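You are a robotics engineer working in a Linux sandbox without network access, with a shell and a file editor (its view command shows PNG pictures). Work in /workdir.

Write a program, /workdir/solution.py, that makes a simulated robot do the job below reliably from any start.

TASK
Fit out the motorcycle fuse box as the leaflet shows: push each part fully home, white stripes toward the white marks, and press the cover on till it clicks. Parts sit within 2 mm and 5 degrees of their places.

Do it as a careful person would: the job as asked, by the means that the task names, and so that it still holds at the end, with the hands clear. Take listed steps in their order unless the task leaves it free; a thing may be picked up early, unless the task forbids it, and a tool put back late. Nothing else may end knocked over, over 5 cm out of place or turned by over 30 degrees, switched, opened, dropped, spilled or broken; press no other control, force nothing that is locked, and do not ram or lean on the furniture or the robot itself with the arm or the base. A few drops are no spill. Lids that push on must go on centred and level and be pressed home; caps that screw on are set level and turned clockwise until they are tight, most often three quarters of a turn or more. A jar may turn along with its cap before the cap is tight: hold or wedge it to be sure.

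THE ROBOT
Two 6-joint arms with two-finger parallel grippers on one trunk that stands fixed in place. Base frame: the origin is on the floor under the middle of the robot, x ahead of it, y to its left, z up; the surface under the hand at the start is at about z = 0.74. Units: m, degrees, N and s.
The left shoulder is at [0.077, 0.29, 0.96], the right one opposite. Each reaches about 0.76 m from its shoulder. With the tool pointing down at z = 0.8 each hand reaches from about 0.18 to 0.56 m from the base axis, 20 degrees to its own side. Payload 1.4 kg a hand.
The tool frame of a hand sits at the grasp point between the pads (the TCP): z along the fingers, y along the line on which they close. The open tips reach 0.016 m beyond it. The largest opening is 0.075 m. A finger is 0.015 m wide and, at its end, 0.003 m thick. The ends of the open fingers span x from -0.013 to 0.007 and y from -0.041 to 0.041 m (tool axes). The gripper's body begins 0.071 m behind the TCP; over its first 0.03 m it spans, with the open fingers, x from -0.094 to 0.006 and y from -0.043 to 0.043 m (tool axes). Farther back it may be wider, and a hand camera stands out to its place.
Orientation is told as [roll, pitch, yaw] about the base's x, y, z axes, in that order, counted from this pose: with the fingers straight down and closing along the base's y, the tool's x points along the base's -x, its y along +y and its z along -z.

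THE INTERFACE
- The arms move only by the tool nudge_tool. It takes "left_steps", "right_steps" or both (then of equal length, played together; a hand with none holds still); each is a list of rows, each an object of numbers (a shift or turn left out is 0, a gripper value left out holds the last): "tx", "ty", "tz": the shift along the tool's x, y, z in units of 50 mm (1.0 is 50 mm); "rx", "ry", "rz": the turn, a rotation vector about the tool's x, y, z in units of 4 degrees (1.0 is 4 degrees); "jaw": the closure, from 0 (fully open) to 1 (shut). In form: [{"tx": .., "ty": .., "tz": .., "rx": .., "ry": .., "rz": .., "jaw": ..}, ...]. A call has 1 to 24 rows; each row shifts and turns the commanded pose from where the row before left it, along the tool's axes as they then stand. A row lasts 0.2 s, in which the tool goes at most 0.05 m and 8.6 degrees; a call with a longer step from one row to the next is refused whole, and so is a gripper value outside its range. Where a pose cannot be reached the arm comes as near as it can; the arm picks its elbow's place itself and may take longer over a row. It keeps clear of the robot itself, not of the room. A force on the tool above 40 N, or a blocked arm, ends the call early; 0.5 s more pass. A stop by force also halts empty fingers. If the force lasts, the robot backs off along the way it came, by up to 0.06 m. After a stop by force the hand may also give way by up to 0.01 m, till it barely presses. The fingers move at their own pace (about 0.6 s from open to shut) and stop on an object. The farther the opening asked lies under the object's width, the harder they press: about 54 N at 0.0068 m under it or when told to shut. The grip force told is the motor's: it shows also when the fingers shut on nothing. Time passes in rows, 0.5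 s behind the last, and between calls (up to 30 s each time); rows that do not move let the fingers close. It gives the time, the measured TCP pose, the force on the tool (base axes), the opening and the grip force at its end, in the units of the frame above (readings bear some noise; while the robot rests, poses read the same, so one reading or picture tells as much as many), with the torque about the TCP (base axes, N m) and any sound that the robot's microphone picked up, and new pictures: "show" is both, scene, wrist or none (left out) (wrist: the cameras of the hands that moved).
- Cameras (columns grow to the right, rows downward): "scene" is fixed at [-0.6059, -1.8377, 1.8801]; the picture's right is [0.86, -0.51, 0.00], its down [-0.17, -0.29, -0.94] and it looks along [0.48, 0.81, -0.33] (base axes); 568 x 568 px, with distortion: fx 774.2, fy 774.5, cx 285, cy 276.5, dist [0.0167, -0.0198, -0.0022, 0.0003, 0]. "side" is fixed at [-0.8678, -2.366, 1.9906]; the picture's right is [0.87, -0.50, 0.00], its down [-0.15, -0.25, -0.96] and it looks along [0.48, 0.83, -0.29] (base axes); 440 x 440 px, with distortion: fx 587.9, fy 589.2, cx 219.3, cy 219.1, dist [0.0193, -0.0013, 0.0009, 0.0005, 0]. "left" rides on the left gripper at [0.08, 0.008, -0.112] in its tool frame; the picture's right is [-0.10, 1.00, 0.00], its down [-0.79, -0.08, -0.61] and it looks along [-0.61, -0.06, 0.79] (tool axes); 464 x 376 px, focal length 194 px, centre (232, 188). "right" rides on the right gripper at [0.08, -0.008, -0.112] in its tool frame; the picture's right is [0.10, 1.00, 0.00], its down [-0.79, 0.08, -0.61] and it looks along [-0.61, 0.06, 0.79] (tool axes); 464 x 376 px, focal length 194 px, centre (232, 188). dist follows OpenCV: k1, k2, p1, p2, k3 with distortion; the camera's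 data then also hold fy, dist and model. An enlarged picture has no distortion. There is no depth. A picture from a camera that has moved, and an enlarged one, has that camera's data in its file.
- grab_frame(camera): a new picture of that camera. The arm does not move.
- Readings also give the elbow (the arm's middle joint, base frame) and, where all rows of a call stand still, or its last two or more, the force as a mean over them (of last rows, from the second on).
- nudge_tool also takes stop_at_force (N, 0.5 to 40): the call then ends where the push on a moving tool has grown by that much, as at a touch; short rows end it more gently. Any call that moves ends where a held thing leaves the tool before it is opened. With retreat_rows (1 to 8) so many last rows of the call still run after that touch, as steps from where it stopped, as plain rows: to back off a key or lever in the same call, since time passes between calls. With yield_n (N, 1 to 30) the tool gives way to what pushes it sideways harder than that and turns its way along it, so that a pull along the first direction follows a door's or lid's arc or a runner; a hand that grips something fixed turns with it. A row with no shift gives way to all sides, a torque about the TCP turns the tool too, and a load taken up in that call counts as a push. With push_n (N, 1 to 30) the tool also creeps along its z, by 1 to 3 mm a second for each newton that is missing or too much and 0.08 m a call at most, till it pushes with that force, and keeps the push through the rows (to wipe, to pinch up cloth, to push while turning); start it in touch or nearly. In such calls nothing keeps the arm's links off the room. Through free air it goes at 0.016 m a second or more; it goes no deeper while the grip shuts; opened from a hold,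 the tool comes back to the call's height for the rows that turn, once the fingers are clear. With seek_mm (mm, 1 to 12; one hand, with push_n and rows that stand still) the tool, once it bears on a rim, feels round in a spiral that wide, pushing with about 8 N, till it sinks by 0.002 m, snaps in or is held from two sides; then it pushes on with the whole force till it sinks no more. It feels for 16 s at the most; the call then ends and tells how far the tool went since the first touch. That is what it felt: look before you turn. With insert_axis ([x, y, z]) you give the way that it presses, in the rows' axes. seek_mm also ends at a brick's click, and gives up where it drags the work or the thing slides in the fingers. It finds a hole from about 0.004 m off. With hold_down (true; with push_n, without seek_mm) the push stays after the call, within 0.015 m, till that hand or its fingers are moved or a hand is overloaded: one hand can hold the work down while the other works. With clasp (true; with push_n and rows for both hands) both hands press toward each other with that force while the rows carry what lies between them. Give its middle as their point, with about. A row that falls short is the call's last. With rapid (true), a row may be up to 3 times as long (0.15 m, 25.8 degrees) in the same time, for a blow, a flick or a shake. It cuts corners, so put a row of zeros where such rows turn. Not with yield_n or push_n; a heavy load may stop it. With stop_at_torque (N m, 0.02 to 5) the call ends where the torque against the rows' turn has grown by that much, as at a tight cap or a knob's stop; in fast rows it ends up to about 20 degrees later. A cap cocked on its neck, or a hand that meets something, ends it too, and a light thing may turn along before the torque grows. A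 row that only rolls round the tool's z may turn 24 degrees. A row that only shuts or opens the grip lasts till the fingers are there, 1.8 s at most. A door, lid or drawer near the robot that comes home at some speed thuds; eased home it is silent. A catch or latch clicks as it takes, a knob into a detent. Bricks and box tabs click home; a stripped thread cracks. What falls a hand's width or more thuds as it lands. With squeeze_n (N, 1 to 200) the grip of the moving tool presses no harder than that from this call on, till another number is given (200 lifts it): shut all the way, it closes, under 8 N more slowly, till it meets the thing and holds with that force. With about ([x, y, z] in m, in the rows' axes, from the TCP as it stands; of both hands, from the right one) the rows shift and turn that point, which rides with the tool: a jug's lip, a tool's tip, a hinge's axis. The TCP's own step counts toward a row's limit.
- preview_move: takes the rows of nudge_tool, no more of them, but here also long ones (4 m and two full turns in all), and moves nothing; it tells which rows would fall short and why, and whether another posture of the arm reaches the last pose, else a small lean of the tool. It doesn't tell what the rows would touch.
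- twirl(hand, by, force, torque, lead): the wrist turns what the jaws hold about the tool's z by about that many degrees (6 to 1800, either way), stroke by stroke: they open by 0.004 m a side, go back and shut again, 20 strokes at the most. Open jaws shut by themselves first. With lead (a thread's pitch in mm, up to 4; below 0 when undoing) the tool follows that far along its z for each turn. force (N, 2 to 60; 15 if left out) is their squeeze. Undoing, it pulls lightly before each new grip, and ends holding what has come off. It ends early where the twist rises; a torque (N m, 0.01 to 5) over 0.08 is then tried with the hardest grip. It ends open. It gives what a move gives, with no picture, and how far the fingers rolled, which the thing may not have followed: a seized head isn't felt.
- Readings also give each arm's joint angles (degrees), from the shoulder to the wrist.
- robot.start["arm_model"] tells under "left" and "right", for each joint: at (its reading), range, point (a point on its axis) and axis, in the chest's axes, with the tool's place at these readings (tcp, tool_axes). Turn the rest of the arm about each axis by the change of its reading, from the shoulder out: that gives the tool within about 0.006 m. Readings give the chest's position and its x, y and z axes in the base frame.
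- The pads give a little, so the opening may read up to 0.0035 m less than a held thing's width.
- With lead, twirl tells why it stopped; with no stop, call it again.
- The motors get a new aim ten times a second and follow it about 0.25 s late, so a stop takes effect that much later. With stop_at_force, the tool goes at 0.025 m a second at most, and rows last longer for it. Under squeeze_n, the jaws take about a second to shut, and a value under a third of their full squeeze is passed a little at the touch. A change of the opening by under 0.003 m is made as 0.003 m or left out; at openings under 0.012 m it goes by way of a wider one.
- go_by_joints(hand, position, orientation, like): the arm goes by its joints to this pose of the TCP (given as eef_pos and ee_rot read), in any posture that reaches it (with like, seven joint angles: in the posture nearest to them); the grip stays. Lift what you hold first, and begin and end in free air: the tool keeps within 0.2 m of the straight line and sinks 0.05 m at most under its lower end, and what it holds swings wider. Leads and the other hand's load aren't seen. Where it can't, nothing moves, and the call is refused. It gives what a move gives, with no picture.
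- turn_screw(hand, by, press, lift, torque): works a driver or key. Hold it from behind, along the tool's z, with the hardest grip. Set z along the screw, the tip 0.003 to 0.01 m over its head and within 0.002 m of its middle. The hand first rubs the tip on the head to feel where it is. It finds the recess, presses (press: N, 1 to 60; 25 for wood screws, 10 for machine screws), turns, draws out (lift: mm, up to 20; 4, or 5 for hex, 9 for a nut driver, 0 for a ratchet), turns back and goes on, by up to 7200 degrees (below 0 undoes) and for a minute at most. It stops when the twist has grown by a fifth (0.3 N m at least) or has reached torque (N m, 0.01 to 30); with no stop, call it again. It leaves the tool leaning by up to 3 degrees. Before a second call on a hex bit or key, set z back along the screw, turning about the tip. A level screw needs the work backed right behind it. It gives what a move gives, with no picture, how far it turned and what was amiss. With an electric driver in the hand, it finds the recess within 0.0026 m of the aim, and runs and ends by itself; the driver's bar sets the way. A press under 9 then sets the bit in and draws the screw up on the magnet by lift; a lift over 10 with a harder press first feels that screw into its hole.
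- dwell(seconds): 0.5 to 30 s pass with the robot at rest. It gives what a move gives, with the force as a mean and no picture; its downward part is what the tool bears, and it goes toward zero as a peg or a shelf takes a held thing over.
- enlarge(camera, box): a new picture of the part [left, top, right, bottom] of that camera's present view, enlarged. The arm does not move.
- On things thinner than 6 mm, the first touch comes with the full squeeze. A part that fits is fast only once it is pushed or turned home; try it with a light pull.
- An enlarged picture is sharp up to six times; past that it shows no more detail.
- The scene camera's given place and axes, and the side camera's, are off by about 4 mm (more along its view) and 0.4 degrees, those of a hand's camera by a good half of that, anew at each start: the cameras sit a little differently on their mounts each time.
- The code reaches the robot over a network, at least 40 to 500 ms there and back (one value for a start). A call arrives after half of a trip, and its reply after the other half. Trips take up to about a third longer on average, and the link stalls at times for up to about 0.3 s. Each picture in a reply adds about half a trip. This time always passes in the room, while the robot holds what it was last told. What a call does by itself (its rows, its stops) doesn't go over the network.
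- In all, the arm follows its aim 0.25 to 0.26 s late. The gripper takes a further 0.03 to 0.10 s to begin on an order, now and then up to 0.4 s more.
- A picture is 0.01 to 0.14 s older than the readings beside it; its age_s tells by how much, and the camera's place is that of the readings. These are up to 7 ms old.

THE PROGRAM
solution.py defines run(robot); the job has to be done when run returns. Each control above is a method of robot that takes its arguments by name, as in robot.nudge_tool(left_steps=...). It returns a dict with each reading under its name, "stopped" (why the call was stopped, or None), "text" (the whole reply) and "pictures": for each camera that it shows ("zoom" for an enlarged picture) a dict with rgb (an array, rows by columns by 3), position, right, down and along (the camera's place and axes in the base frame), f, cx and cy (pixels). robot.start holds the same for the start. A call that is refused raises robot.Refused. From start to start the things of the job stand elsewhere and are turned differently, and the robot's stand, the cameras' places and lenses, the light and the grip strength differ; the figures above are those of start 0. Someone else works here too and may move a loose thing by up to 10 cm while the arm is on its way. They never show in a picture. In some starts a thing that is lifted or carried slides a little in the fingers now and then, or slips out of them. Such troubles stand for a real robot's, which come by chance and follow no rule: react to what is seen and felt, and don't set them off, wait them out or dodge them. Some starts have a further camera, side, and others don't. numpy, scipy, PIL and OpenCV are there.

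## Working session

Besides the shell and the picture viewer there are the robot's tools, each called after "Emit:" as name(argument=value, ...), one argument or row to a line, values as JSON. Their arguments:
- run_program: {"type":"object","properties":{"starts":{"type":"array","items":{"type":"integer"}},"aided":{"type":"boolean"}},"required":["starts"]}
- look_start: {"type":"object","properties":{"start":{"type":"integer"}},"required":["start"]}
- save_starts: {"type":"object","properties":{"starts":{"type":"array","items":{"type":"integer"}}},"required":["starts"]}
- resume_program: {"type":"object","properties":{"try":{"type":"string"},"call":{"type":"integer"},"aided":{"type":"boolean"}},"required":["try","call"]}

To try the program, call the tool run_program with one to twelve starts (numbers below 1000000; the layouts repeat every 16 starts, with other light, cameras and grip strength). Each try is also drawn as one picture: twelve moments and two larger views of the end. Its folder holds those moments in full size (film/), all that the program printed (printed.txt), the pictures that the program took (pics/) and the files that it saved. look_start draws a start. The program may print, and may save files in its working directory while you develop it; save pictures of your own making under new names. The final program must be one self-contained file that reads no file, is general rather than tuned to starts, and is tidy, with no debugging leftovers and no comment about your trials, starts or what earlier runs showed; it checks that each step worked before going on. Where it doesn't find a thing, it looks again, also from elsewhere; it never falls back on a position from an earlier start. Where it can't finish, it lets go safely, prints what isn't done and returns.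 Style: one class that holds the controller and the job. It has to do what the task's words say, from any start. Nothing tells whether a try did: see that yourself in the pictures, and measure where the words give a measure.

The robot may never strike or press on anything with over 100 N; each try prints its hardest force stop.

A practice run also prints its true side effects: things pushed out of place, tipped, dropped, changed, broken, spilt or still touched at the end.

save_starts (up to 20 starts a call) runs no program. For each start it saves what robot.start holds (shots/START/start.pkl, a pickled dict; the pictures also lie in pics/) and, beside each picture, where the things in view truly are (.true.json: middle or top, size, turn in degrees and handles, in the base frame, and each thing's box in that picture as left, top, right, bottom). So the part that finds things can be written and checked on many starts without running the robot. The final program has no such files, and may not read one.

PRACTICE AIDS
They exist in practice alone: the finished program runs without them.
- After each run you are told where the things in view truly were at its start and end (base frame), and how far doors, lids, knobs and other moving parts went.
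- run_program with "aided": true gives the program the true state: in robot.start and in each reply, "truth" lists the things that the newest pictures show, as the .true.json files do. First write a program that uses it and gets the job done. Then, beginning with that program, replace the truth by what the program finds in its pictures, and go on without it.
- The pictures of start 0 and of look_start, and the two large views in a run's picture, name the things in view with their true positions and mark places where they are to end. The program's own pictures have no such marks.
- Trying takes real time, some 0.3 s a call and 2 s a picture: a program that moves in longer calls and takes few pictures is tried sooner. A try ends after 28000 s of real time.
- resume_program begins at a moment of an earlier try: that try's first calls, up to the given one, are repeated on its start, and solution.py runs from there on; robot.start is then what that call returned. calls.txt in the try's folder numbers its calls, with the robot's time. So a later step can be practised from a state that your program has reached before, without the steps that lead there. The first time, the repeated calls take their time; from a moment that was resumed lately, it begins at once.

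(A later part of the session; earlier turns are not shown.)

View /workdir/runs/048_start194/film.png

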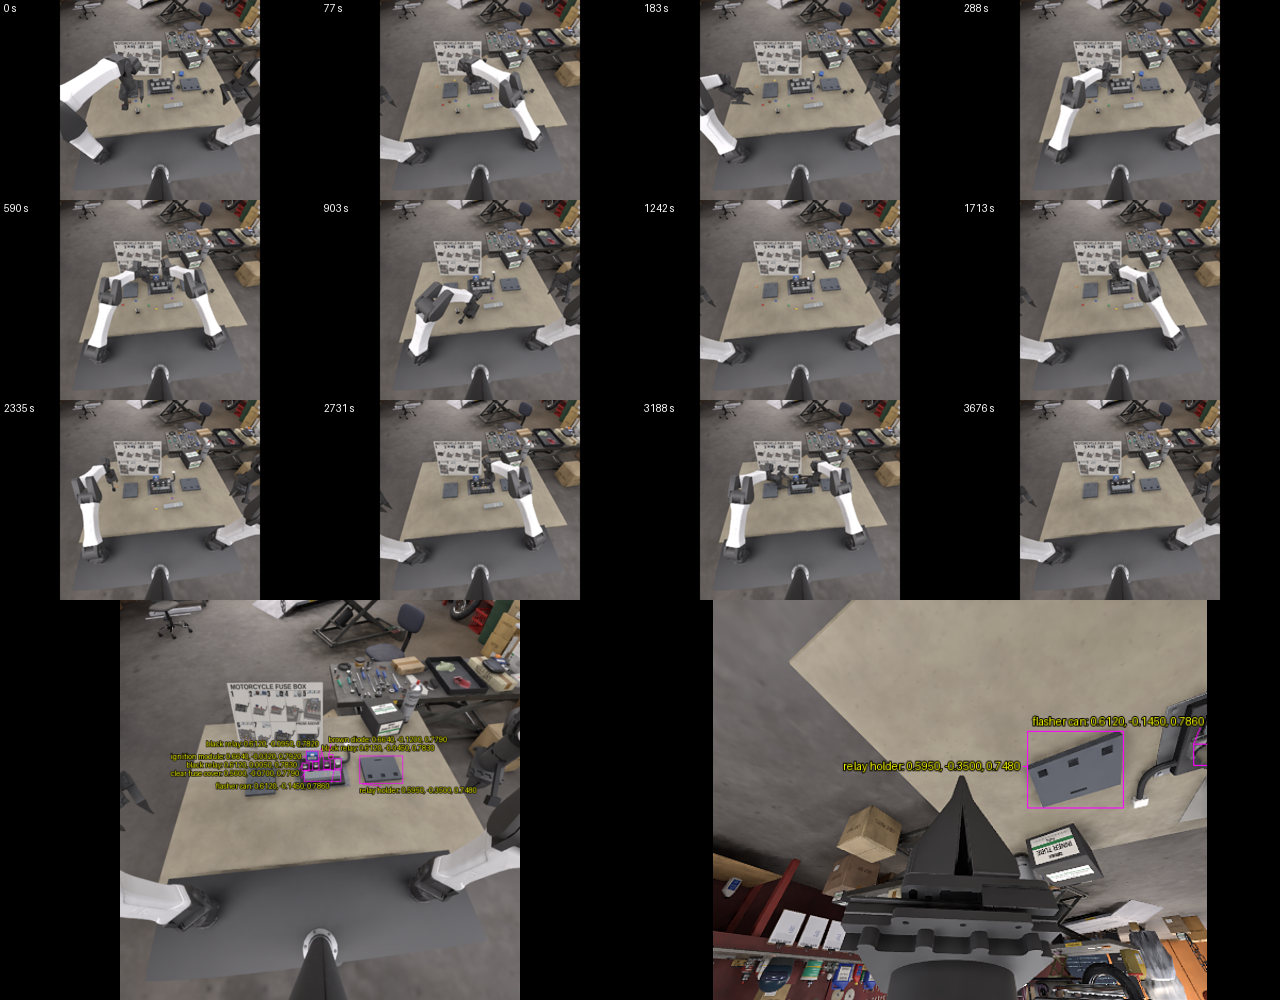

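```bash
cd /workdir && head -c 1200 runs/048_start194/calls.txt; echo; grep -n -i "snap\|click\|pop" runs/048_start194/calls.txt | cut -c1-220 | head -30; cat dev/dbg.py | head -80; cat dev/e20.py | head -40
```

```text
1 0.2 s preview_move
2 2.5 s nudge_tool
3 2.7 s preview_move
4 4.8 s nudge_tool
5 5.0 s enlarge
6 5.3 s preview_move
7 7.6 s nudge_tool
8 7.8 s enlarge
9 9.6 s preview_move
10 11.9 s nudge_tool
11 12.1 s enlarge
12 12.8 s preview_move
13 17.4 s nudge_tool
14 17.6 s enlarge
15 18.2 s preview_move
16 23.8 s nudge_tool
17 25.4 s nudge_tool
18 25.6 s enlarge
19 26.4 s preview_move
20 31.9 s nudge_tool
21 34.4 s nudge_tool
22 34.6 s enlarge
23 35.3 s preview_move
24 39.6 s nudge_tool
25 39.8 s enlarge
26 40.4 s preview_move
27 45.1 s nudge_tool
28 45.3 s enlarge
29 46.0 s preview_move
30 49.9 s nudge_tool
31 50.1 s enlarge
32 52.1 s preview_move
33 56.1 s nudge_tool
34 56.3 s preview_move
35 59.2 s nudge_tool
36 59.4 s enlarge
37 59.8 s preview_move
38 62.1 s nudge_tool
39 62.2 s enlarge
40 63.8 s preview_move
41 66.1 s nudge_tool
42 66.2 s enlarge
43 67.0 s preview_move
44 71.9 s nudge_tool
45 72.1 s enlarge
46 72.8 s preview_move
47 76.0 s nudge_tool
48 76.2 s enlarge
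49 77.1 s preview_move
50 82.6 s nudge_tool
51 85.1 s nudge_tool
52 85.3 s enlarge
53 86.2 s preview_move
54 90.0 s nudge_tool
55 90.2 s enlarge
56 90.9 s preview_move
57 94.6 s nudge_tool
58 94.8 s enlarge
59 95.6 s pre
import sys


# ================= development only
import pickle, time
np.set_printoptions(suppress=True,linewidth=220,formatter={'float':lambda x:'%g'%(round(x,2)+0)})
def tw(a,b):
    t=twist_to(a,b); return np.r_[t[:3]*1000,t[3:]/DEG].round(1)
_n=[0]
def snap(view,items,tag):
    im=cv2.resize(view.rgb.clip(0,255).astype(np.uint8),None,fx=2,fy=2,interpolation=cv2.INTER_CUBIC); bl=view.blockers
    for (body,place),col in zip(items,[(255,0,0),(0,255,0),(0,255,255),(255,0,255)]*5):
        view.blockers=[b for b in bl if b[0] is not body]; l=outline(body,place,view,2.5)
        if l is not None:
            for u,v in np.round((l.pixels+0.5)*2-0.5).astype(int): im[v:v+2,u:u+2]=col
    view.blockers=bl; _n[0]+=1; cv2.imwrite('d%03d_%s.jpg'%(_n[0],tag.replace(' ','_')),im[...,::-1])
TN={'ignition module':'ignition module','diode':'brown diode','flasher':'flasher can','cover':'clear fuse cover'}
def truth_pose(part,t,roll=-115):
    az=(t['yaw']+{'fuse':180,'relay':180,'flasher':90}.get(part.kind,270))*DEG
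    if part.kind=='cover' or t['tilt']<10: R=turn(EZ*(t['yaw']+90)*DEG)
    else:
        a={'fuse':90,'relay':-90,'flasher':roll}.get(part.kind,0)*DEG; u=np.array([np.cos(a),np.sin(a),0])
        z=np.array([np.cos(az),np.sin(az),0]); R=np.array([EZ,np.cross(z,EZ),z]).T@np.array([u,np.cross(EZ,u),EZ])
    return pose(R,np.array(t['centre'])-R@part.shape.middle)

LOG=open('trace.txt','w'); REC=None if 'OFFLINE' in globals() else open('replies.pkl','wb')
def log(*a): print(*a,file=LOG,flush=True)
def seed(c,only=False):
    LAY=pickle.load(open('/workdir/dev/out/layouts.pkl','rb')); T=c.robot.start['truth']
    k=max(range(16),key=lambda k:sum(any(np.linalg.norm(np.array(t['centre'])-u['centre'])<0.003 for u in LAY[k]) for t in T)); L=list(LAY[k])
    if k==0: L.append(dict(name='purple blade fuse',centre=[0.664,-0.16,0.742],yaw=-157.,tilt=88))
    H=[t for t in L if 'holder' in t['name']]; t=[t for t in H if 'fuse' in t['name']]
    b=np.array(t[0]['centre'])+[0.017,-0.28,0] if t else np.array(H[0]['centre'])+[0.007,0.28,0]
    W=c.box.pose@inverse(pose(None,[b[0],b[1],TABLE])); c.W=W
    if only:
        out=[]
        for p in c.parts:
            n=TN.get(p.name,'black relay' if p.kind=='relay' else p.paint+' blade fuse'); t=[t for t in L if t['name']==n]
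            if p.pose is None: out.append(p.name+' MISSING'); continue
            if not t: continue
            e=min((tw(W@truth_pose(p,u)@f,p.pose) for u in t for f in [pose(),pose(turn(np.pi*EZ))][:1+(p.kind not in KEYED)]),key=np.linalg.norm)
            if np.linalg.norm(e[:3])>5 or np.linalg.norm(e[3:])>8: out.append('%s %s'%(p.name,e))
        return out,[h.pose is not None for h in c.holders]
    for t in H: c.furniture.append((shape([block(around(0,t['size'][0]*1000),around(0,t['size'][1]*1000),(-8,8))]),W@pose(turn(EZ*t['yaw']*DEG),t['centre'])))
    0 and c.furniture.append((shape([piece([(x,y,z) for y in (-110,230) for x,z in ((168,0),(230,210),(330,0))])],[(-.96,0,.28)]),c.box.pose))
    for p in c.parts:
        n=TN.get(p.name,'black relay' if p.kind=='relay' else p.paint+' blade fuse'); t=[t for t in L if t['name']==n]
        if t: L.remove(t[0]); p.pose=W@truth_pose(p,t[0])
def desc(h): return 'c%s z%s a%d p%s'%(np.round(h.pose[:3,1],1)+0,np.round(h.pose[:3,2],1)+0,h.area,(h.pose[:3,3]*1000).round().astype(int))
class Proxy:
    def __init__(s,robot): s.r=robot; s.start=robot.start; s.Refused=robot.Refused; s.n=0
    def __getattr__(s,k):
        f=getattr(s.r,k)
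        def g(**a):
            s.n+=1
            if not REC: return f(**a)
            try: r=f(**a)
            except s.Refused as e: pickle.dump((s.n,k,a,str(e)),REC); raise
            q=dict(r); q['pictures']={c:{x:y for x,y in p.items() if x!='rgb'} for c,p in (r.get('pictures') or {}).items()}
            pickle.dump((s.n,k,a,q),REC); REC.flush(); return r
        return g
def checkpoint(c,tag=''):
    st={k:v for k,v in c.__dict__.items() if k!='robot' and not callable(v)}
    st['reading']={k:v for k,v in c.reading.items() if k!='pictures'}; st['_start']=c.robot.start
    caches=[(p,p.seat_holds) for p in c.parts]
    for p,_ in caches: p.seat_holds={}
    pickle.dump(st,open('state_%04d.pkl'%c.robot.n,'wb')); log('## call',c.robot.n,tag)
    for p,v in caches: p.seat_holds=v
def restore(robot,path):
    st=pickle.load(open(path,'rb')); c=FuseBoxFitter.__new__(FuseBoxFitter); c.robot=Proxy(robot); c.robot.start=st.pop('_start'); c.__dict__.update(st)
    c.robot.n=int(path[-8:-4]); return c
def wrap(c,name):
    def deco(f):
        old=getattr(c,name); g=lambda *a,**k: f(old,*a,**k); g.__name__=name; setattr(c,name,g)
    return deco
def trace(c):
    @wrap(c,'refit')
    def _(old,part,place,view,*a,**k):
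        f=old(part,place,view,*a,**k); who=sys._getframe(2).f_code.co_name
        if who=='review' and f.support>0.45: return f
def steps(c):
    def note(name,show):
        @wrap(c,name)
        def _(old,*a,**k):
            log('>',name,'@%d'%c.robot.n,*show(*a,**k)); return old(*a,**k)
    note('pick_up',lambda p,k:(p.name,k.hand.name,desc(k.hold),round(k.cost,1),(p.pose[:3,3]*1000).round()))
    note('hand_over',lambda h,w:(h.name,desc(hold_at(h.load,inverse(h.grasp),h.width)),'->',desc(w.take),round(w.cost,1)))
    note('insert',lambda h,w:(h.name,desc(hold_at(h.load,inverse(h.grasp),h.width)),round(w.cost,1),(c.links_for(h,w.seat@inverse(h.grasp))/DEG).round()))
    note('lay_down',lambda h,p,o:(h.name,(p[:3,3]*1000).round()))
    note('touch_down',lambda h,p,t,*a:(h.name,p.name,(c.links_for(h,t)/DEG).round()))
    note('put_aside',lambda h:(h.name,))
    note('drag',lambda p,k:(p.name,(p.pose[:3,3]*1000).round(),(k.shift*1000).round()))
    @wrap(c,'allowed')
    def _(old,hand,path):
        r=old(hand,path)
        if not r and sys._getframe(2).f_code.co_name=='insert': log('> push not allowed')
        return r
    @wrap(c,'check_seat')
    def _(old,part,seat,cams):
        old(part,seat,cams); log('> seat',part.name,'HOME' if part.home else 'not home',c.heard)
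    @wrap(c,'recover')
    def _(old,part=None):
        import traceback; e=sys.exc_info(); log('!! TROUBLE @%d'%c.robot.n,part and part.name,str(e[1])[:200],'/'.join(f.name for f in traceback.extract_tb(e[2]) if f.name not in ('_','<lambda>','attempt')))
        old(part)
    @wrap(c,'attempt')
    def _(old,tries,step,*a,**k):
        p=k.get('part')
        if p and p.home and not p.presses: return True
        if p: checkpoint(c,p.name+' t=%d cpu=%d'%(c.reading['clock'],time.process_time()))
        return old(tries,step,*a,**k)
    @wrap(c,'place_over_box')
    def _(old,part,*a):
        r=old(part,*a); log('  over',None if r is None else min((tw(c.box.pose@s,r) for s in seats_of(part)),key=lambda t:abs(t[5]))); return r
def run(robot):
    c=FuseBoxFitter(Proxy(robot)); trace(c); steps(c); c.do_job(); log('## end t=%d cpu=%d'%(c.reading['clock'],time.process_time()))
```

```bash
cd /workdir && awk '$2>480 && $2<720' runs/048_start194/calls.txt | awk '{printf "%s:%s:%s ", $1,$2,substr($4,1,3)}'; echo; cat src/j_track.py; cat dev/mo.py
```

```text
259:480.2:nud 260:481.8:nud 261:483.3:nud 262:485.0:nud 263:486.4:nud 264:486.6:enl 265:488.9:nud 266:490.9:nud 267:492.3:nud 268:492.5:enl 269:493.0:pre 270:494.9:nud 271:496.8:nud 272:498.7:nud 273:500.6:nud 274:502.3:nud 275:504.6:nud 276:504.8:enl 277:505.6:pre 278:510.7:nud 279:511.1:pre 280:514.0:nud 281:514.2:enl 282:524.0:pre 283:526.9:nud 284:527.1:enl 285:529.6:nud 286:529.8:enl 287:531.6:nud 288:534.1:nud 289:535.4:nud 290:537.7:nud 291:537.9:enl 292:538.5:pre 293:543.0:nud 294:543.2:enl 295:543.7:pre 296:548.2:nud 297:548.4:pre 298:548.6:enl 299:550.7:nud 300:550.9:enl 301:552.6:nud 302:554.7:nud 303:556.0:nud 304:557.3:nud 305:559.6:nud 306:559.8:enl 307:560.4:pre 308:564.5:nud 309:565.1:pre 310:568.4:nud 311:569.0:pre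 312:573.9:nud 313:574.1:enl 314:574.5:enl 315:576.7:nud 316:578.2:nud 317:579.7:nud 318:581.2:nud 319:582.7:nud 320:584.2:nud 321:584.4:enl 322:584.9:enl 323:586.7:nud 324:588.2:nud 325:589.7:nud 326:591.2:nud 327:592.7:nud 328:592.9:enl 329:593.5:enl 330:595.3:nud 331:595.5:enl 332:596.0:enl 333:597.9:nud 334:599.4:nud 335:600.9:nud 336:601.1:enl 337:601.6:enl 338:603.4:nud 339:604.9:nud 340:606.4:nud 341:606.6:enl 342:607.1:enl 343:609.6:nud 344:611.3:nud 345:613.0:nud 346:613.2:enl 347:613.7:enl 348:614.3:pre 349:616.3:nud 350:618.2:nud 351:620.1:nud 352:622.0:nud 353:623.9:nud 354:625.8:nud 355:627.7:nud 356:629.6:nud 357:630.9:nud 358:633.2:nud 359:633.4:enl 360:633.9:enl 361:634.8:pre 362:639.7:nud 363:640.1:pre 364:642.2:nud 365:642.4:enl 366:643.6:pre 367:645.7:nud 368:645.9:enl 369:648.5:nud 370:648.6:enl 371:650.4:nud 372:652.9:nud 373:654.4:nud 374:655.9:nud 375:657.2:nud 376:659.5:nud 377:659.7:enl 378:660.6:pre 379:663.5:nud 380:663.7:enl 381:664.5:pre 382:668.4:nud 383:668.6:pre 384:668.8:enl 385:670.8:nud 386:671.0:enl 387:672.8:nud 388:674.9:nud 389:676.4:nud 390:677.9:nud 391:679.2:nud 392:680.5:nud 393:682.8:nud 394:683.0:enl 395:683.8:pre 396:687.7:nud 397:688.1:pre 398:692.4:nud 399:692.9:pre 400:697.0:nud 401:697.2:enl 402:697.7:enl 403:700.0:nud 404:701.4:nud 405:702.9:nud 406:704.4:nud 407:705.9:nud 408:706.1:enl 409:706.6:enl 410:709.1:nud 411:710.8:nud 412:712.5:nud 413:712.7:enl 414:713.4:enl 415:714.1:pre 416:716.0:nud 417:717.9:nud 418:719.8:nud 

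    # ------------------------------------------------------------ measuring parts

    def close_up(self, hand, part, place, margin=0.045):
        view = self.look(hand, apply(place, part.shape.middle), 2 * part.shape.radius + margin)
        view.blockers = self.things(part)
        return view

    def refit(self, part, place, view, prior, doubt, starts=None):
        """Fits a part that lies within doubt metres of a pose, across the line of sight."""
        scale = view.f / np.linalg.norm(place[:3, 3] - view.camera[:3, 3])
        found = sorted((slide_search(part.shape, start, view, doubt * scale, 3) for start in starts or [place]),
                       key=lambda f: -f[0])
        return max((fit_edges(part.shape, start, [view], prior, place, CLOSING_IN, 4)
                    for start in [place] + [start for _, start in found[:4]]), key=evidence)

    def track(self, hand, part, place, prior, doubt, sure=True):
        """The pose of a part that should lie near this one, as a hand's camera sees it unless it is hidden."""
        fit = self.refit(part, place, self.close_up(hand, part, place), prior, doubt)
        if convincing(part, fit):
            return fit.pose
        if sure and fit.count > FEW_EDGES:
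            raise Trouble("the part is not where it was")
        return place

    def still_holds(self, hand):
        return self.opening(hand) > max(0.4 * hand.width, hand.width - 5.5 * MM)

    def check_grasp(self, hand):
        """Measures how the part lies in the fingers, where it may have slid or turned."""
        part, tool = hand.load, self.tool(hand)
        if not self.still_holds(hand):
            raise Trouble("the part has left the fingers")
        place = self.place_of(part)
        view, prior = self.close_up(hand, part, place), belief((2, 0.5, 2), (1.5, 6, 1.5), tool)
        fit = best_roll(part, self.refit(part, place, view, prior, 4 * MM), view, prior)
        if not convincing(part, fit):
            pivot = pose(None, apply(place, part.shape.middle))
            starts = [pivot @ pose(turn(tool[:3, 1] * a * DEG)) @ inverse(pivot) @ place for a in range(-60, 61, 10)]
            fit = self.refit(part, place, view, belief((6, 0.7, 6), (3, 30, 3), tool), 12 * MM, starts)
        if convincing(part, fit):
            hand.grasp = inverse(tool) @ fit.pose
            if apart(place, fit.pose)[1] > 15 * DEG:
                raise Trouble("it lies turned in the fingers")
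        return convincing(part, fit)

    def watch(self, hand, part, seat):
        """Puts a hand where its camera sees the part go into this seat, from another side than the first hand."""
        worker = self.other(hand)
        above = shifted(seat, (2 * MM - part.shape.corners[:, 2].min()) * EZ)
        tool = above @ inverse(worker.grasp)
        point, own = seat[:3, 3] + 0.01 * EZ, (tool @ worker.eye)[:3, 3]
        poses = self.viewpoints(hand, point, (0.19, 0.24))
        poses = poses[np.linalg.norm(poses[:, :3, 3] - tool[:3, 3], axis=1) > 0.06]
        eyes = (poses @ hand.eye)[:, :3, 3]
        things = self.things(part, *self.hands) + [(self.gripper(worker), tool)]
        marks = apply(above, np.vstack([part.shape.corners[::3], part.shape.corners[::5] * (1, 1, 0)]))
        merits = {}
        for eye in eyes:
            key = tuple(np.round(eye, 4))
            if key not in merits:
                way = unit(eye - point)
                merits[key] = (np.linalg.norm(np.cross(way, unit(own - point))) - 2 * abs(way[2] - 0.62)
                               - 2 * hidden_by(things, eye, marks).mean() - 3 * np.linalg.norm(eye - point))
        merit = np.array([merits[tuple(np.round(eye, 4))] for eye in eyes]) - self.strain(hand, poses)
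        things += self.furniture + [LOW_AIR, (self.gripper(worker), shifted(tool, RISE * EZ))]
        worker_links = self.links_for(worker, tool)
        free = (place for place in poses[np.argsort(-merit)[:200]]
                if self.clearance(hand, place, things, 0.075) > 20 * MM
                and self.arms_apart(hand, self.links_for(hand, place), worker_links) > 0.024)
        return self.go_to_first(hand, free, 0.075)

    def place_over_box(self, part, hands, leeway=0.0):
        """Where a part is over the box, up to leeway higher than thought, as cameras see both at once; or None."""
        place, found = self.place_of(part), None
        spread = (1.5, 1.5, 1.5 + leeway / MM)
        info = belief(spread, 1.5)
        for hand in hands:
            if part.kind == "cover":
                view = self.look(hand, apply(place, (-0.06 * EY, 0.06 * EY)), 0.09)
            else:
                view = self.look(hand, place[:3, 3], 2 * part.shape.radius + 0.07)
            view.blockers = self.things(self.box)
            box = fit_edges(self.box.shape, self.box.pose, [view], belief(1.5, 0.2), reaches=(12, 8, 6, 4, 3, 2, 2))
            doubt = 1.2
            if box.support > 0.6 and box.count > 30:
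                view.camera, doubt = self.box.pose @ inverse(box.pose) @ view.camera, 0.25
            view.blockers = self.things(part)
            starts = [shifted(place, rise * EZ + slide * place[:3, 1]) for rise in np.arange(0, leeway + MM, 3 * MM)
                      for slide in ((0, -5 * MM, 5 * MM) if part.kind == "cover" else (0,))]
            fit = self.refit(part, place, view, belief(spread, 2), 3 * MM, starts)
            if convincing(part, fit):
                seen = np.linalg.inv(np.linalg.inv(fit.info) + np.linalg.inv(belief(doubt, 0.4)))
                # Depth is seen badly, and from the hand that holds it the cover's end is much like the box's rim.
                vague = np.zeros((2, 6))
                vague[0, :3] = 1.5 * MM * unit(place[:3, 3] - view.camera[:3, 3])
                vague[1, :3] = 5 * MM * place[:3, 1] * (part.kind == "cover" and hand.load is part and len(hands) > 1)
                seen = np.linalg.inv(np.linalg.inv(seen) + vague.T @ vague)
                info = info + seen
                found = place = nudged(place, np.linalg.solve(info, seen @ twist_to(place, fit.pose)))
        return found

    def measure_over(self, hand, goal, cameras, leeway=0.0):
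        """Measures the held part over the box. Gives the twist from a goal to the part."""
        place = self.place_over_box(hand.load, cameras, leeway)
        if place is not None:
            hand.grasp = inverse(self.tool(hand)) @ place
        elif not self.check_grasp(hand):
            raise Trouble("the part is not seen in the fingers")
        return twist_to(goal, self.place_of(hand.load))
import sys,cv2,numpy as np,glob
# usage: mo.py ncols cellwidth files...
n=int(sys.argv[1]);w=int(sys.argv[2]);fs=sys.argv[3:]
ims=[cv2.imread(f) for f in fs]
h=int(max(i.shape[0]*w/i.shape[1] for i in ims))
rows=(len(ims)+n-1)//n
M=np.zeros((rows*h,n*w,3),np.uint8)
for k,(f,i) in enumerate(zip(fs,ims)):
    hh=int(i.shape[0]*w/i.shape[1]); j=cv2.resize(i,(w,hh),interpolation=cv2.INTER_AREA if w<i.shape[1] else cv2.INTER_CUBIC)
    cv2.putText(j,f.split('/')[-1][:-4],(3,13),0,0.45,(0,255,255),1)
    M[k//n*h:k//n*h+hh,k%n*w:k%n*w+w]=j
cv2.imwrite('/workdir/dev/out/a.png',M)
```

```bash
cd /workdir && cat src/h_move.py; grep -n "PUSHES\|^RISE\|^NEAR\|^SQUEEZE" src/*.py; grep -n -A28 "def fingertip_poses" src/i_plan.py
```

```text
    # ------------------------------------------------------------ keeping clear

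    def obstacles(self, hand, *without):
        """What a hand and its load must keep clear of."""
        return self.things(hand, hand.load, *without) + self.furniture

    def clearance(self, hand, place, things, opening=None):
        return (room(self.gripper(hand, opening), place, things) - HAND_MARGINS).min()

    def forearm(self, hand, links):
        """Points along an arm from its elbow to its wrist."""
        points = apply(hand.base, arm_chain(hand.side, links + hand.zeros)[1])
        return np.vstack([np.linspace(points[2], points[3], 6), points[4]])

    def arms_apart(self, hand, links, other_links):
        """How far the two arms' links are from each other and from the opposite hand."""
        arms, least = (self.forearm(hand, links), self.forearm(self.other(hand), other_links)), 1.0
        for own, tool in zip(arms, (self.tool(self.other(hand), other_links), self.tool(hand, links))):
            balls = apply(tool, np.array([(0, 0, -30), (-44, 0, -70), (-44, 0, -140), (80, 0, -120)]) * MM)
            least = min(least, np.linalg.norm(own[:, None] - balls, axis=2).min() - 0.09)
        return min(least, np.linalg.norm(arms[0][:, None] - arms[1], axis=2).min() - 0.09)

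    def path_clearance(self, hand, path, things, opening, enough):
        least = 1.0
        for start, end in zip(path, path[1:]):
            for links in np.linspace(start, end, 2 + int(np.abs(end - start) @ [36, 36, 30, 20, 16, 10])):
                tool = self.tool(hand, links)
                least = min(least, self.clearance(hand, tool, things, opening),
                            self.arms_apart(hand, links, self.other(hand).links))
                if hand.load:
                    least = min(least, room(hand.load.shape, tool @ hand.grasp, things).min())
                if least < enough:
                    return least
        return least

    def route(self, hand, goal, opening):
        """Joint angles on a way through free air to these, over the things on the table; or None."""
        self.mend_aim(hand, 12 * MM)
        start, widest = hand.links, max(self.opening(hand), opening or 0)
        things = self.obstacles(hand) + [LOW_AIR]
        ends = min(self.path_clearance(hand, [links, links], things, widest, -1) for links in (start, goal))

        def raised(links, height):
            lifted = shifted(self.tool(hand, links), height * EZ)
            if self.spare(hand, lifted) > 2 * DEG:
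                return self.links_for(hand, lifted)
            return links - np.array([0, 1.7, 0, 0, 0, 0]) * height

        routes = [[start, goal]]
        for height in (0.04, 0.09, 0.15):
            first, last = raised(start, height), raised(goal, height)
            routes += [[start, raised((start + goal) / 2, height), goal], [start, first, last, goal]]
        for height in (0.04, 0.12):
            first, last = raised(start, height), raised(goal, height)
            drawn_in = [np.r_[links[0], PARKED[1:4], links[4:]] for links in (start, goal)]
            routes += [[start, first, np.r_[first[:4], last[4:]], last, goal],
                       [start, first, np.r_[last[:4], first[4:]], last, goal], [start, first, *drawn_in, last, goal]]
        for need in (min(15 * MM, ends - 2 * MM), min(6 * MM, ends - 4 * MM)):
            for route in routes:
                if self.path_clearance(hand, route, things, widest, need) >= need and self.allowed(hand, route[1:]):
                    return route[1:]
        return None

    def follow(self, hand, route, opening):
        self.command(hand, self.aims_along(hand, route), None if opening is None else jaw_for(opening))
        self.mend_aim(hand)

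    def travel(self, hand, goal, opening=None):
        """Takes a hand through free air to a pose or to joint angles."""
        goal = goal if goal.ndim == 1 else self.links_for(hand, goal)
        if not np.isfinite(goal).all():
            raise Trouble("out of reach")
        route = self.route(hand, goal, opening)
        if not route:
            self.shunned += [(hand, goal)] * 2
            raise Trouble("there is no free way")
        self.follow(hand, route, opening)

    def parked(self, hand):
        """Draws a hand back if its way is free. Tells whether it is back."""
        goal = PARKED * [hand.side, 1, 1, 1, 1, 1]
        if np.abs(hand.links - goal).max() < 3 * DEG:
            return True
        route = self.route(hand, goal, None)
        if route:
            self.follow(hand, route, None)
        return bool(route)

    def park(self, hand):
        """Draws a hand back, after the other one if that is in its way."""
        if not (self.parked(hand) or (self.parked(self.other(hand)) and self.parked(hand))):
            raise Trouble("there is no free way back")

    def viewpoints(self, hand, point, distances):
        """Reachable tool poses from which the camera sees a point beyond the fingertips."""
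        poses = []
        aside = inverse(hand.eye @ pose(turn(24 * DEG * EX)))
        for steep, bearing, roll in itertools.product((10, 25, 40, 52, 64), range(0, 360, 20), range(0, 360, 30)):
            rotation = turn(bearing * DEG * EZ) @ turn((180 - steep) * DEG * EY) @ turn(roll * DEG * EZ)
            poses += [pose(rotation, point - distance * rotation[:, 2]) @ aside for distance in distances]
        poses = np.array(poses)
        return poses[self.spare(hand, poses) > 8 * DEG]

    def go_to_first(self, hand, poses, opening=None):
        """Travels to the first of these poses that is free and has a free way. Tells whether there was one."""
        things, barred = self.obstacles(hand) + [LOW_AIR], []
        for place in poses:
            links = self.links_for(hand, place)
            if (all(np.abs(links - other).max() > 20 * DEG for other in barred)
                    and self.path_clearance(hand, [links, links], things, opening, 0) > 15 * MM):
                route = self.route(hand, links, opening)
                if route:
                    self.follow(hand, route, opening)
                    return True
                barred.append(links)
                if len(barred) == 4:
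                    break
        return False

    # ------------------------------------------------------------ finding the box

    def find_box(self, hand):
        """Finds the box in a wide view, and learns what colour the table has for this camera."""
        for pitch, y, turns in ((25, 0.05, (0,)), (25, 0.2, range(-30, 31, 6)), (10, -0.1, range(-30, 31, 6))):
            self.travel(hand, pose(turn(-pitch * DEG * EY) @ FINGERS_DOWN, (0.36, y * hand.side, 1.0)))
            view = self.look(hand)
            view.blockers = view.hands
            near = np.array(list(itertools.product(np.arange(0.3, 0.46, 0.01), np.arange(-0.3, 0.3, 0.01), [TABLE])))
            pixels = project(view, near)[0]
            hand.table = np.median(sample(view.rgb, pixels[None, inside(view, pixels)])[0], axis=0)
            places = [pose(turn(angle * DEG * EZ), (x, y, TABLE)) for angle in turns
                      for x in np.arange(0.46, 0.7, 0.04) for y in np.arange(-0.32, 0.33, 0.04)]
            found = sorted((slide_search(self.box.shape, place, view, 14, 1) for place in places), key=lambda f: -f[0])
            fit = max((fit_edges(self.box.shape, place, [view], belief(20, 4), reaches=(4, 3, 2, 2), spacing=3)
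                       for _, place in found[:8]), key=evidence)
            if fit.support > 0.55 and fit.count > 100:
                if self.box.pose is None:
                    heading = np.arctan2(fit.pose[1, 0], fit.pose[0, 0])
                    self.box.pose = pose(turn(heading * EZ), (*fit.pose[:2, 3], TABLE))
                self.learn_arm(hand, fit)
                return
        raise Trouble("the fuse box was not found")

    def find_leaflet(self, hand):
        """Finds the leaflet's board behind the box, to keep clear of it."""
        views = []
        for y in (0.15, 0.0, 0.3):
            self.travel(hand, pose(turn(-42 * DEG * EY) @ FINGERS_DOWN, (0.42, self.box.pose[1, 3] + y, 1.02)))
            views.append(self.look(hand))
            views[-1].blockers = self.things()
            places = [self.box.pose @ pose(turn(angle * DEG * EZ), (x, y, 0)) for angle in range(-12, 13, 4)
                      for x in np.arange(0.11, 0.28, 0.02) for y in np.arange(-0.1, 0.32, 0.03)]
            found = sorted((slide_search(self.leaflet.shape, place, views[-1], 8, 2) for place in places),
                           key=lambda f: -f[0])
            fit = max((fit_edges(self.leaflet.shape, place, views, belief((15, 15, 2), (0.5, 0.5, 3)),
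                                 pose(place[:3, :3], (*place[:2, 3], TABLE))) for _, place in found[:12]), key=evidence)
            if fit.support > 0.55 and fit.count > 60:
                break
        self.leaflet.pose = fit.pose

    def calibrate(self, hand):
        """Looks at the box from postures that differ widely, to learn the arm's errors."""
        middle, visited, seen = apply(self.box.pose, (0, 0, 0.03)), [hand.links], 0
        for _ in range(12):
            poses = self.viewpoints(hand, middle, (0.22, 0.3))
            poses = poses[poses[:, 2, 3] > TABLE + 0.13]
            novelty = np.linalg.norm(self.links_for(hand, poses)[:, None] - visited, axis=2).min(axis=1)
            if not self.go_to_first(hand, poses[np.argsort(-novelty if seen else novelty)], 0.075):
                break
            visited.append(hand.links)
            seen += bool(self.sight_box(hand, self.look(hand, middle, 0.28), 0.035 if seen < 2 else 0.012))
            if seen == 6:
                return
        if seen < 3:
            raise Trouble("the fuse box could not be measured")
src/f_grasp.py:9:RISE, NEAR = 0.04, 0.016                                                        # heights of the looks on an approach
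src/f_grasp.py:12:SQUEEZE = {"cover": 18}                                                         # N; other parts take the full squeeze
src/f_grasp.py:13:PUSHES = (14, 18, 22, 26, 30, 34, 38, 48)                                       # N, step by step
src/k_steps.py:142:        pushing = hand.links - GIVE * (PUSHES[-2] * EZ @ self.slopes(hand))
src/k_steps.py:145:        self.push(hand, PUSHES[:3] if part.kind == "cover" else PUSHES)
src/k_steps.py:193:        self.push(hand, PUSHES[:4] if part.home else PUSHES)
232:    def fingertip_poses(self, part, point):
233-        """Unlike (hand, tool pose) with which shut fingertips press down on a point of a part, the best first."""
234-        poses = TOUCHES.copy()
235-        poses[:, :3, 3] += point
236-        things, found = self.things(part, *self.hands) + self.furniture, []
237-        for hand in self.hands:
238-            wrist = np.nan_to_num(self.links_for(hand, poses))[:, 4:]
239-            costs = (self.strain(hand, poses) + (np.arccos(-poses[:, 2, 2].clip(-1, 1)) / (45 * DEG)) ** 2
240-                     + np.abs(wrist) @ (1.5, 0.2))
241-            own = []
242-            for k in np.argsort(costs)[:min(300, np.isfinite(costs).sum())]:
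243-                if (len(own) < 4 and all(apart(poses[k], place)[1] > 12 * DEG for _, _, place in own)
244-                        and self.clearance(hand, shifted(poses[k], -3 * MM * EZ), things, 0) > 0):
245-                    own.append((costs[k], hand, poses[k]))
246-            found += own
247-        return [(hand, place) for _, hand, place in sorted(found, key=lambda f: f[0])]
248-
249-    def best_drag(self, part):
250-        """How to slide a part along the table with a fingertip, to where it can be picked up or is nearer."""
251-        found, best = self.table_holds(part) + self.table_holds(part, askew=True), None
252-        others = self.things(part, *self.hands) + self.furniture[2:]
253-        things, start = others + self.furniture[:2], room(part.shape, part.pose, others).min()
254-        top = np.r_[apply(part.pose, part.middle)[:2], apply(part.pose, part.body)[:, 2].max()]
255-        touches = self.fingertip_poses(part, top)
256-        for length, way in itertools.product((0.03, 0.05, 0.08), range(60, 301, 15)):
257-            shift = length * turn(way * DEG * EZ) @ EX
258-            steps = np.linspace(0.2, 1.1, 6)[:, None] * shift
259-            free = [room(part.shape, shifted(part.pose, step), others).min() for step in steps]
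260-            if min(free) < min(start - MM, 2 * MM):
```

```bash
cd /workdir && P=runs/048_start194/pics; python3 dev/mo.py 3 440 $P/341_zoom.png $P/346_zoom.png $P/359_zoom.png $P/342_zoom.png $P/347_zoom.png $P/360_zoom.png; grep -n -A32 "def bear" src/g_core.py; grep -n -A22 "def call\|def command" src/g_core.py | head -80
```

```text
190:    def bear(self, hand, force):
191-        """Makes a tool that stands on something push straight down with about this force."""
192-        change = GIVE * (((self.force(hand) - force * EZ) * (0.6, 0.6, 1)) @ self.slopes(hand))
193-        joints, count = self.aimed_joints(hand), 3 + int(np.abs(change).max() / (3 * DEG))
194-        self.command(hand, [arm_pose(hand.side, np.clip(joints + change * (k + 1) / count, *STOPS))
195-                            for k in range(count)])
196-
197-    def grip(self, hand, opening, **options):
198-        self.command(hand, [], jaw_for(opening), still=2, **options)
199-
200-    # ------------------------------------------------------------ looking
201-
202-    def gripper(self, hand, opening=None):
203-        return hand_shape(hand.side, round(2000 * (self.opening(hand) if opening is None else opening)) / 2)
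204-
205-    def holder_of(self, part):
206-        return next((hand for hand in self.hands if hand.load is part), None)
207-
208-    def place_of(self, part):
209-        hand = self.holder_of(part)
210-        return self.tool(hand) @ hand.grasp if hand else part.pose
211-
212-    def things(self, *without):
213-        """Shapes and poses of the box, the parts and the hands, without these."""
214-        things = [(thing.shape, self.place_of(thing)) for thing in [self.box, self.leaflet] + self.holders + self.parts
215-                  if not any(thing is other for other in without)]
216-        things += [(self.gripper(hand), self.tool(hand)) for hand in self.hands
217-                   if not any(hand is other for other in without)]
218-        return [(body, place) for body, place in things if place is not None]
219-
220-    def look(self, hand, points=None, width=None):
221-        """A view of the hand's camera; with one point or several, enlarged to show this width in metres round each."""
222-        whole = self.robot.start["pictures"][hand.name]
44:    def call(self, control, **arguments):
45-        """Calls a control of the robot, and takes in the sounds and readings of its reply."""
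46-        try:
47-            reply = getattr(self.robot, control)(**arguments)
48-        except self.robot.Refused as refusal:
49-            raise Trouble(str(refusal)) from refusal
50-        self.heard += [line for line in reply["text"].splitlines() if line.startswith("heard")]
51-        if "left_eef_pos" in reply:
52-            self.reading = reply
53-            for hand in self.hands:
54-                self.note(hand, read_pose(reply, hand.name))
55-        return reply
56-
57-    def tool(self, hand, links=None):
58-        """The true pose of a hand's tool, now or at these joint angles."""
59-        return hand.base @ arm_pose(hand.side, (hand.links if links is None else links) + hand.zeros) @ hand.tip
60-
61-    def links_for(self, hand, poses):
62-        return arm_joints(hand.side, inverse(hand.base) @ poses @ inverse(hand.tip)) - hand.zeros
63-
64-    def spare(self, hand, poses):
65-        """How far the joints stay from their limits at these poses; negative out of reach."""
66-        links = self.links_for(hand, poses)
--
101:    def command(self, hand, aims, jaw=None, still=3, **options):
102-        """Plays commanded poses of a hand, then some still rows. Tells whether a touch ended them."""
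103-        moving, aims = bool(aims), aims + (aims[-1:] or [hand.aim]) * still
104-        for first in range(0, len(aims), 24):
105-            path = [hand.aim] + aims[first:first + 24]
106-            rows = [rows_between(a, b) for a, b in zip(path, path[1:])]
107-            if jaw is not None:
108-                rows[0]["jaw"] = jaw
109-            reply = self.call("nudge_tool", **{hand.name + "_steps": rows}, **options)
110-            hand.aim = path[-1]
111-            for change in np.nan_to_num(np.diff(arm_joints(hand.side, np.array(path)), axis=0)):
112-                hand.wound = np.clip(hand.wound + change, -SLACK, SLACK)
113-            if reply["stopped"] or "out of reach" in reply["text"]:
114-                hand.aim = read_pose(reply, hand.name)
115-                if "as was asked" in (reply["stopped"] or ""):
116-                    return True
117-                hand.wound = np.zeros(6)
118-                if moving or reply["stopped"]:
119-                    raise Trouble(reply["stopped"] or "the arm fell short")
120-        return False
121-
122-    def mend_aim(self, hand, doubt=0.0):
123-        """A stop leaves the commanded pose uncertain. In free air it lies just beyond the motors, within this doubt."""[ WARN:0@0.016] global loadsave.cpp:275 findDecoder imread_('runs/048_start194/pics/341_zoom.png'): can't open/read file: check file path/integrity
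[ WARN:0@0.016] global loadsave.cpp:275 findDecoder imread_('runs/048_start194/pics/346_zoom.png'): can't open/read file: check file path/integrity
[ WARN:0@0.016] global loadsave.cpp:275 findDecoder imread_('runs/048_start194/pics/359_zoom.png'): can't open/read file: check file path/integrity
[ WARN:0@0.027] global loadsave.cpp:275 findDecoder imread_('runs/048_start194/pics/347_zoom.png'): can't open/read file: check file path/integrity
[ WARN:0@0.027] global loadsave.cpp:275 findDecoder imread_('runs/048_start194/pics/360_zoom.png'): can't open/read file: check file path/integrity
Traceback (most recent call last):
  File "/workdir/dev/mo.py", line 5, in <module>
    h=int(max(i.shape[0]*w/i.shape[1] for i in ims))
          ~~~^^^^^^^^^^^^^^^^^^^^^^^^^^^^^^^^^^^^^^
  File "/workdir/dev/mo.py", line 5, in <genexpr>
    h=int(max(i.shape[0]*w/i.shape[1] for i in ims))
              ^^^^^^^
AttributeError: 'NoneType' object has no attribute 'shape'
```

View /workdir/dev/out/a.png

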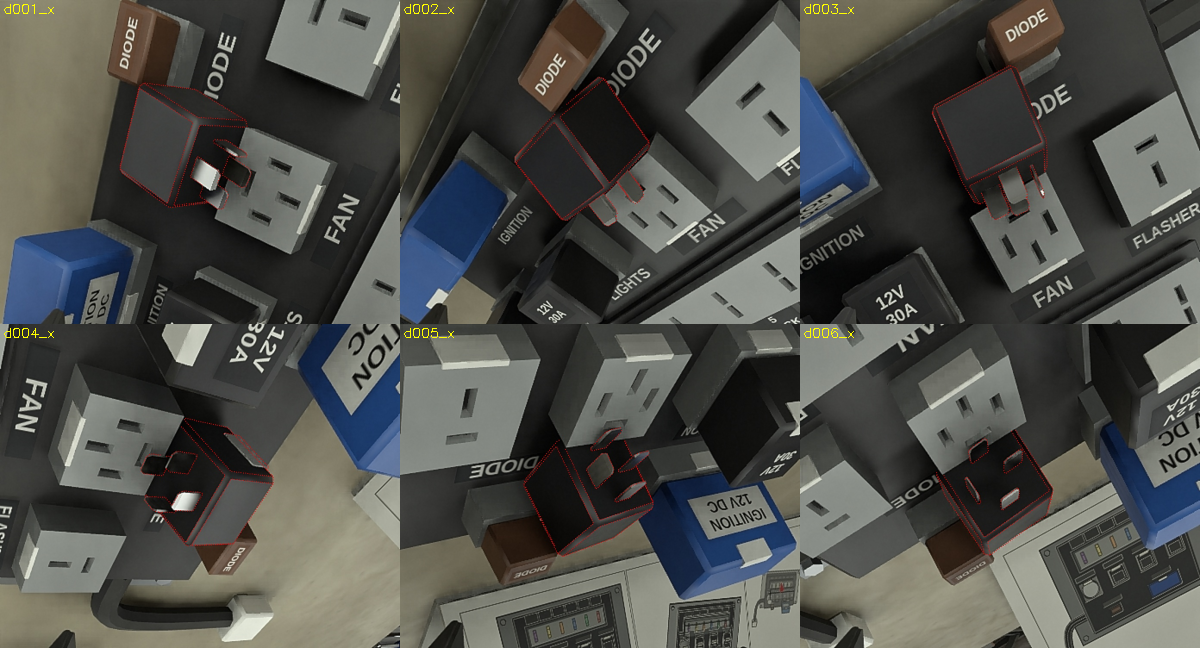

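```bash
cd /workdir && ls runs/048_start194/pics | grep png | sort -n | awk -F_ '$1>215 && $1<345' | tr '\n' ' '; echo; awk '$4!="preview_move"{n++} $1==341||$1==346||$1==359||$1==360{print $0,n}' runs/048_start194/calls.txt
```

```text
226_zoom.png 229_zoom.png 235_zoom.png 237_zoom.png 258_zoom.png 261_zoom.png 265_zoom.png 267_zoom.png 274_zoom.png 277_zoom.png 282_zoom.png 284_zoom.png 291_zoom.png 296_zoom.png 304_zoom.png 308_zoom.png 317_zoom.png 322_zoom.png 325_zoom.png 327_zoom.png 333_zoom.png 336_zoom.png 340_zoom.png 342_zoom.png 
341 606.6 s enlarge 257
346 613.2 s enlarge 262
359 633.4 s enlarge 274
360 633.9 s enlarge 275
```

```bash
cd /workdir && cat > dev/picof.py <<'E'
import sys,glob,os
run=sys.argv[1]
calls=[l.split() for l in open(run+'/calls.txt')]
en=[int(c[0]) for c in calls if c[3] in('enlarge','grab_frame')]
pics=sorted((f for f in glob.glob(run+'/pics/*.png') if not os.path.basename(f).startswith('000')),key=lambda f:int(os.path.basename(f).split('_')[0]))
print(len(en),len(pics),file=sys.stderr)
print(' '.join(pics[en.index(int(a))] for a in sys.argv[2:]))
E
python3 dev/mo.py 3 440 $(python3 dev/picof.py runs/048_start194 341 346 359 342 347 360)
```

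```text
598 598
```

View /workdir/dev/out/a.png

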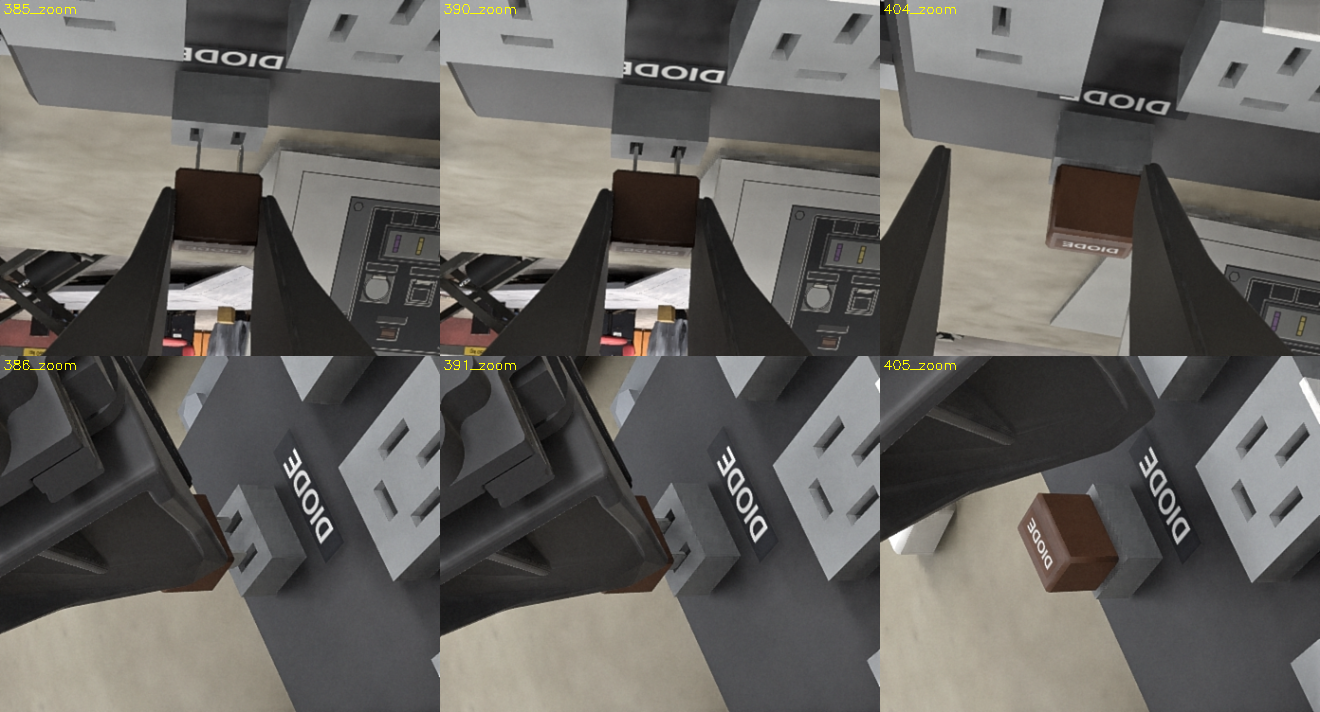

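```bash
cd /workdir && awk '$2>255 && $2<480' runs/048_start194/calls.txt | awk '{printf "%s:%s ", $1,substr($4,1,3)}'; echo; python3 dev/mo.py 6 220 $(python3 dev/picof.py runs/048_start194 $(awk '$2>330 && $2<480 && $4=="enlarge"{print $1}' runs/048_start194/calls.txt))
```

```text
153:nud 154:enl 155:pre 156:nud 157:enl 158:pre 159:nud 160:pre 161:nud 162:enl 163:pre 164:nud 165:enl 166:pre 167:nud 168:pre 169:nud 170:enl 171:pre 172:nud 173:enl 174:nud 175:enl 176:nud 177:nud 178:nud 179:nud 180:nud 181:nud 182:nud 183:nud 184:pre 185:nud 186:nud 187:nud 188:nud 189:nud 190:pre 191:nud 192:enl 193:pre 194:nud 195:enl 196:pre 197:nud 198:pre 199:nud 200:enl 201:nud 202:enl 203:nud 204:nud 205:nud 206:nud 207:nud 208:pre 209:nud 210:nud 211:nud 212:nud 213:nud 214:nud 215:nud 216:pre 217:nud 218:nud 219:pre 220:nud 221:enl 222:pre 223:nud 224:enl 225:pre 226:nud 227:enl 228:nud 229:enl 230:nud 231:nud 232:nud 233:nud 234:nud 235:nud 236:enl 237:pre 238:nud 239:enl 240:pre 241:nud 242:pre 243:enl 244:nud 245:enl 246:nud 247:nud 248:nud 249:nud 250:nud 251:nud 252:enl 253:pre 254:nud 255:pre 256:nud 257:enl 258:nud 598 598
```

View /workdir/dev/out/a.png

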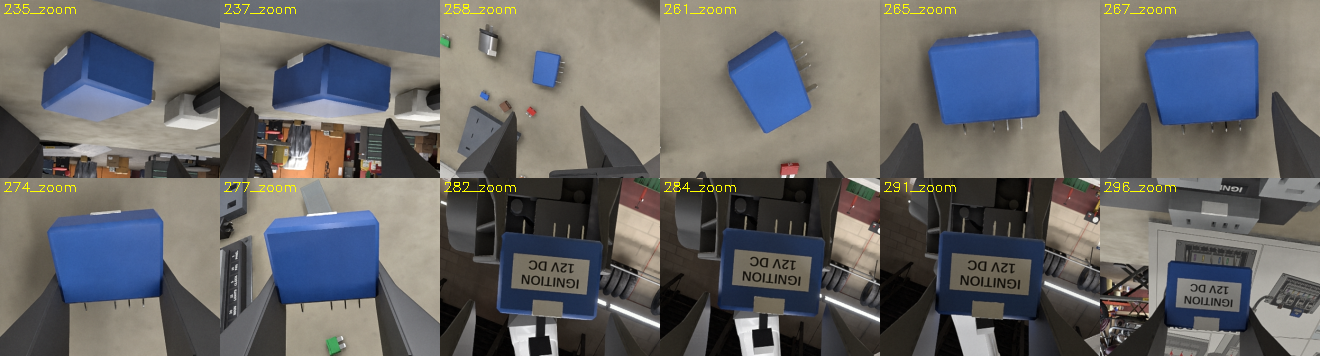

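```bash
cd /workdir && python3 dev/mo.py 3 440 $(python3 dev/picof.py runs/048_start194 264 268 276 281 313 314)
```

```text
598 598
```

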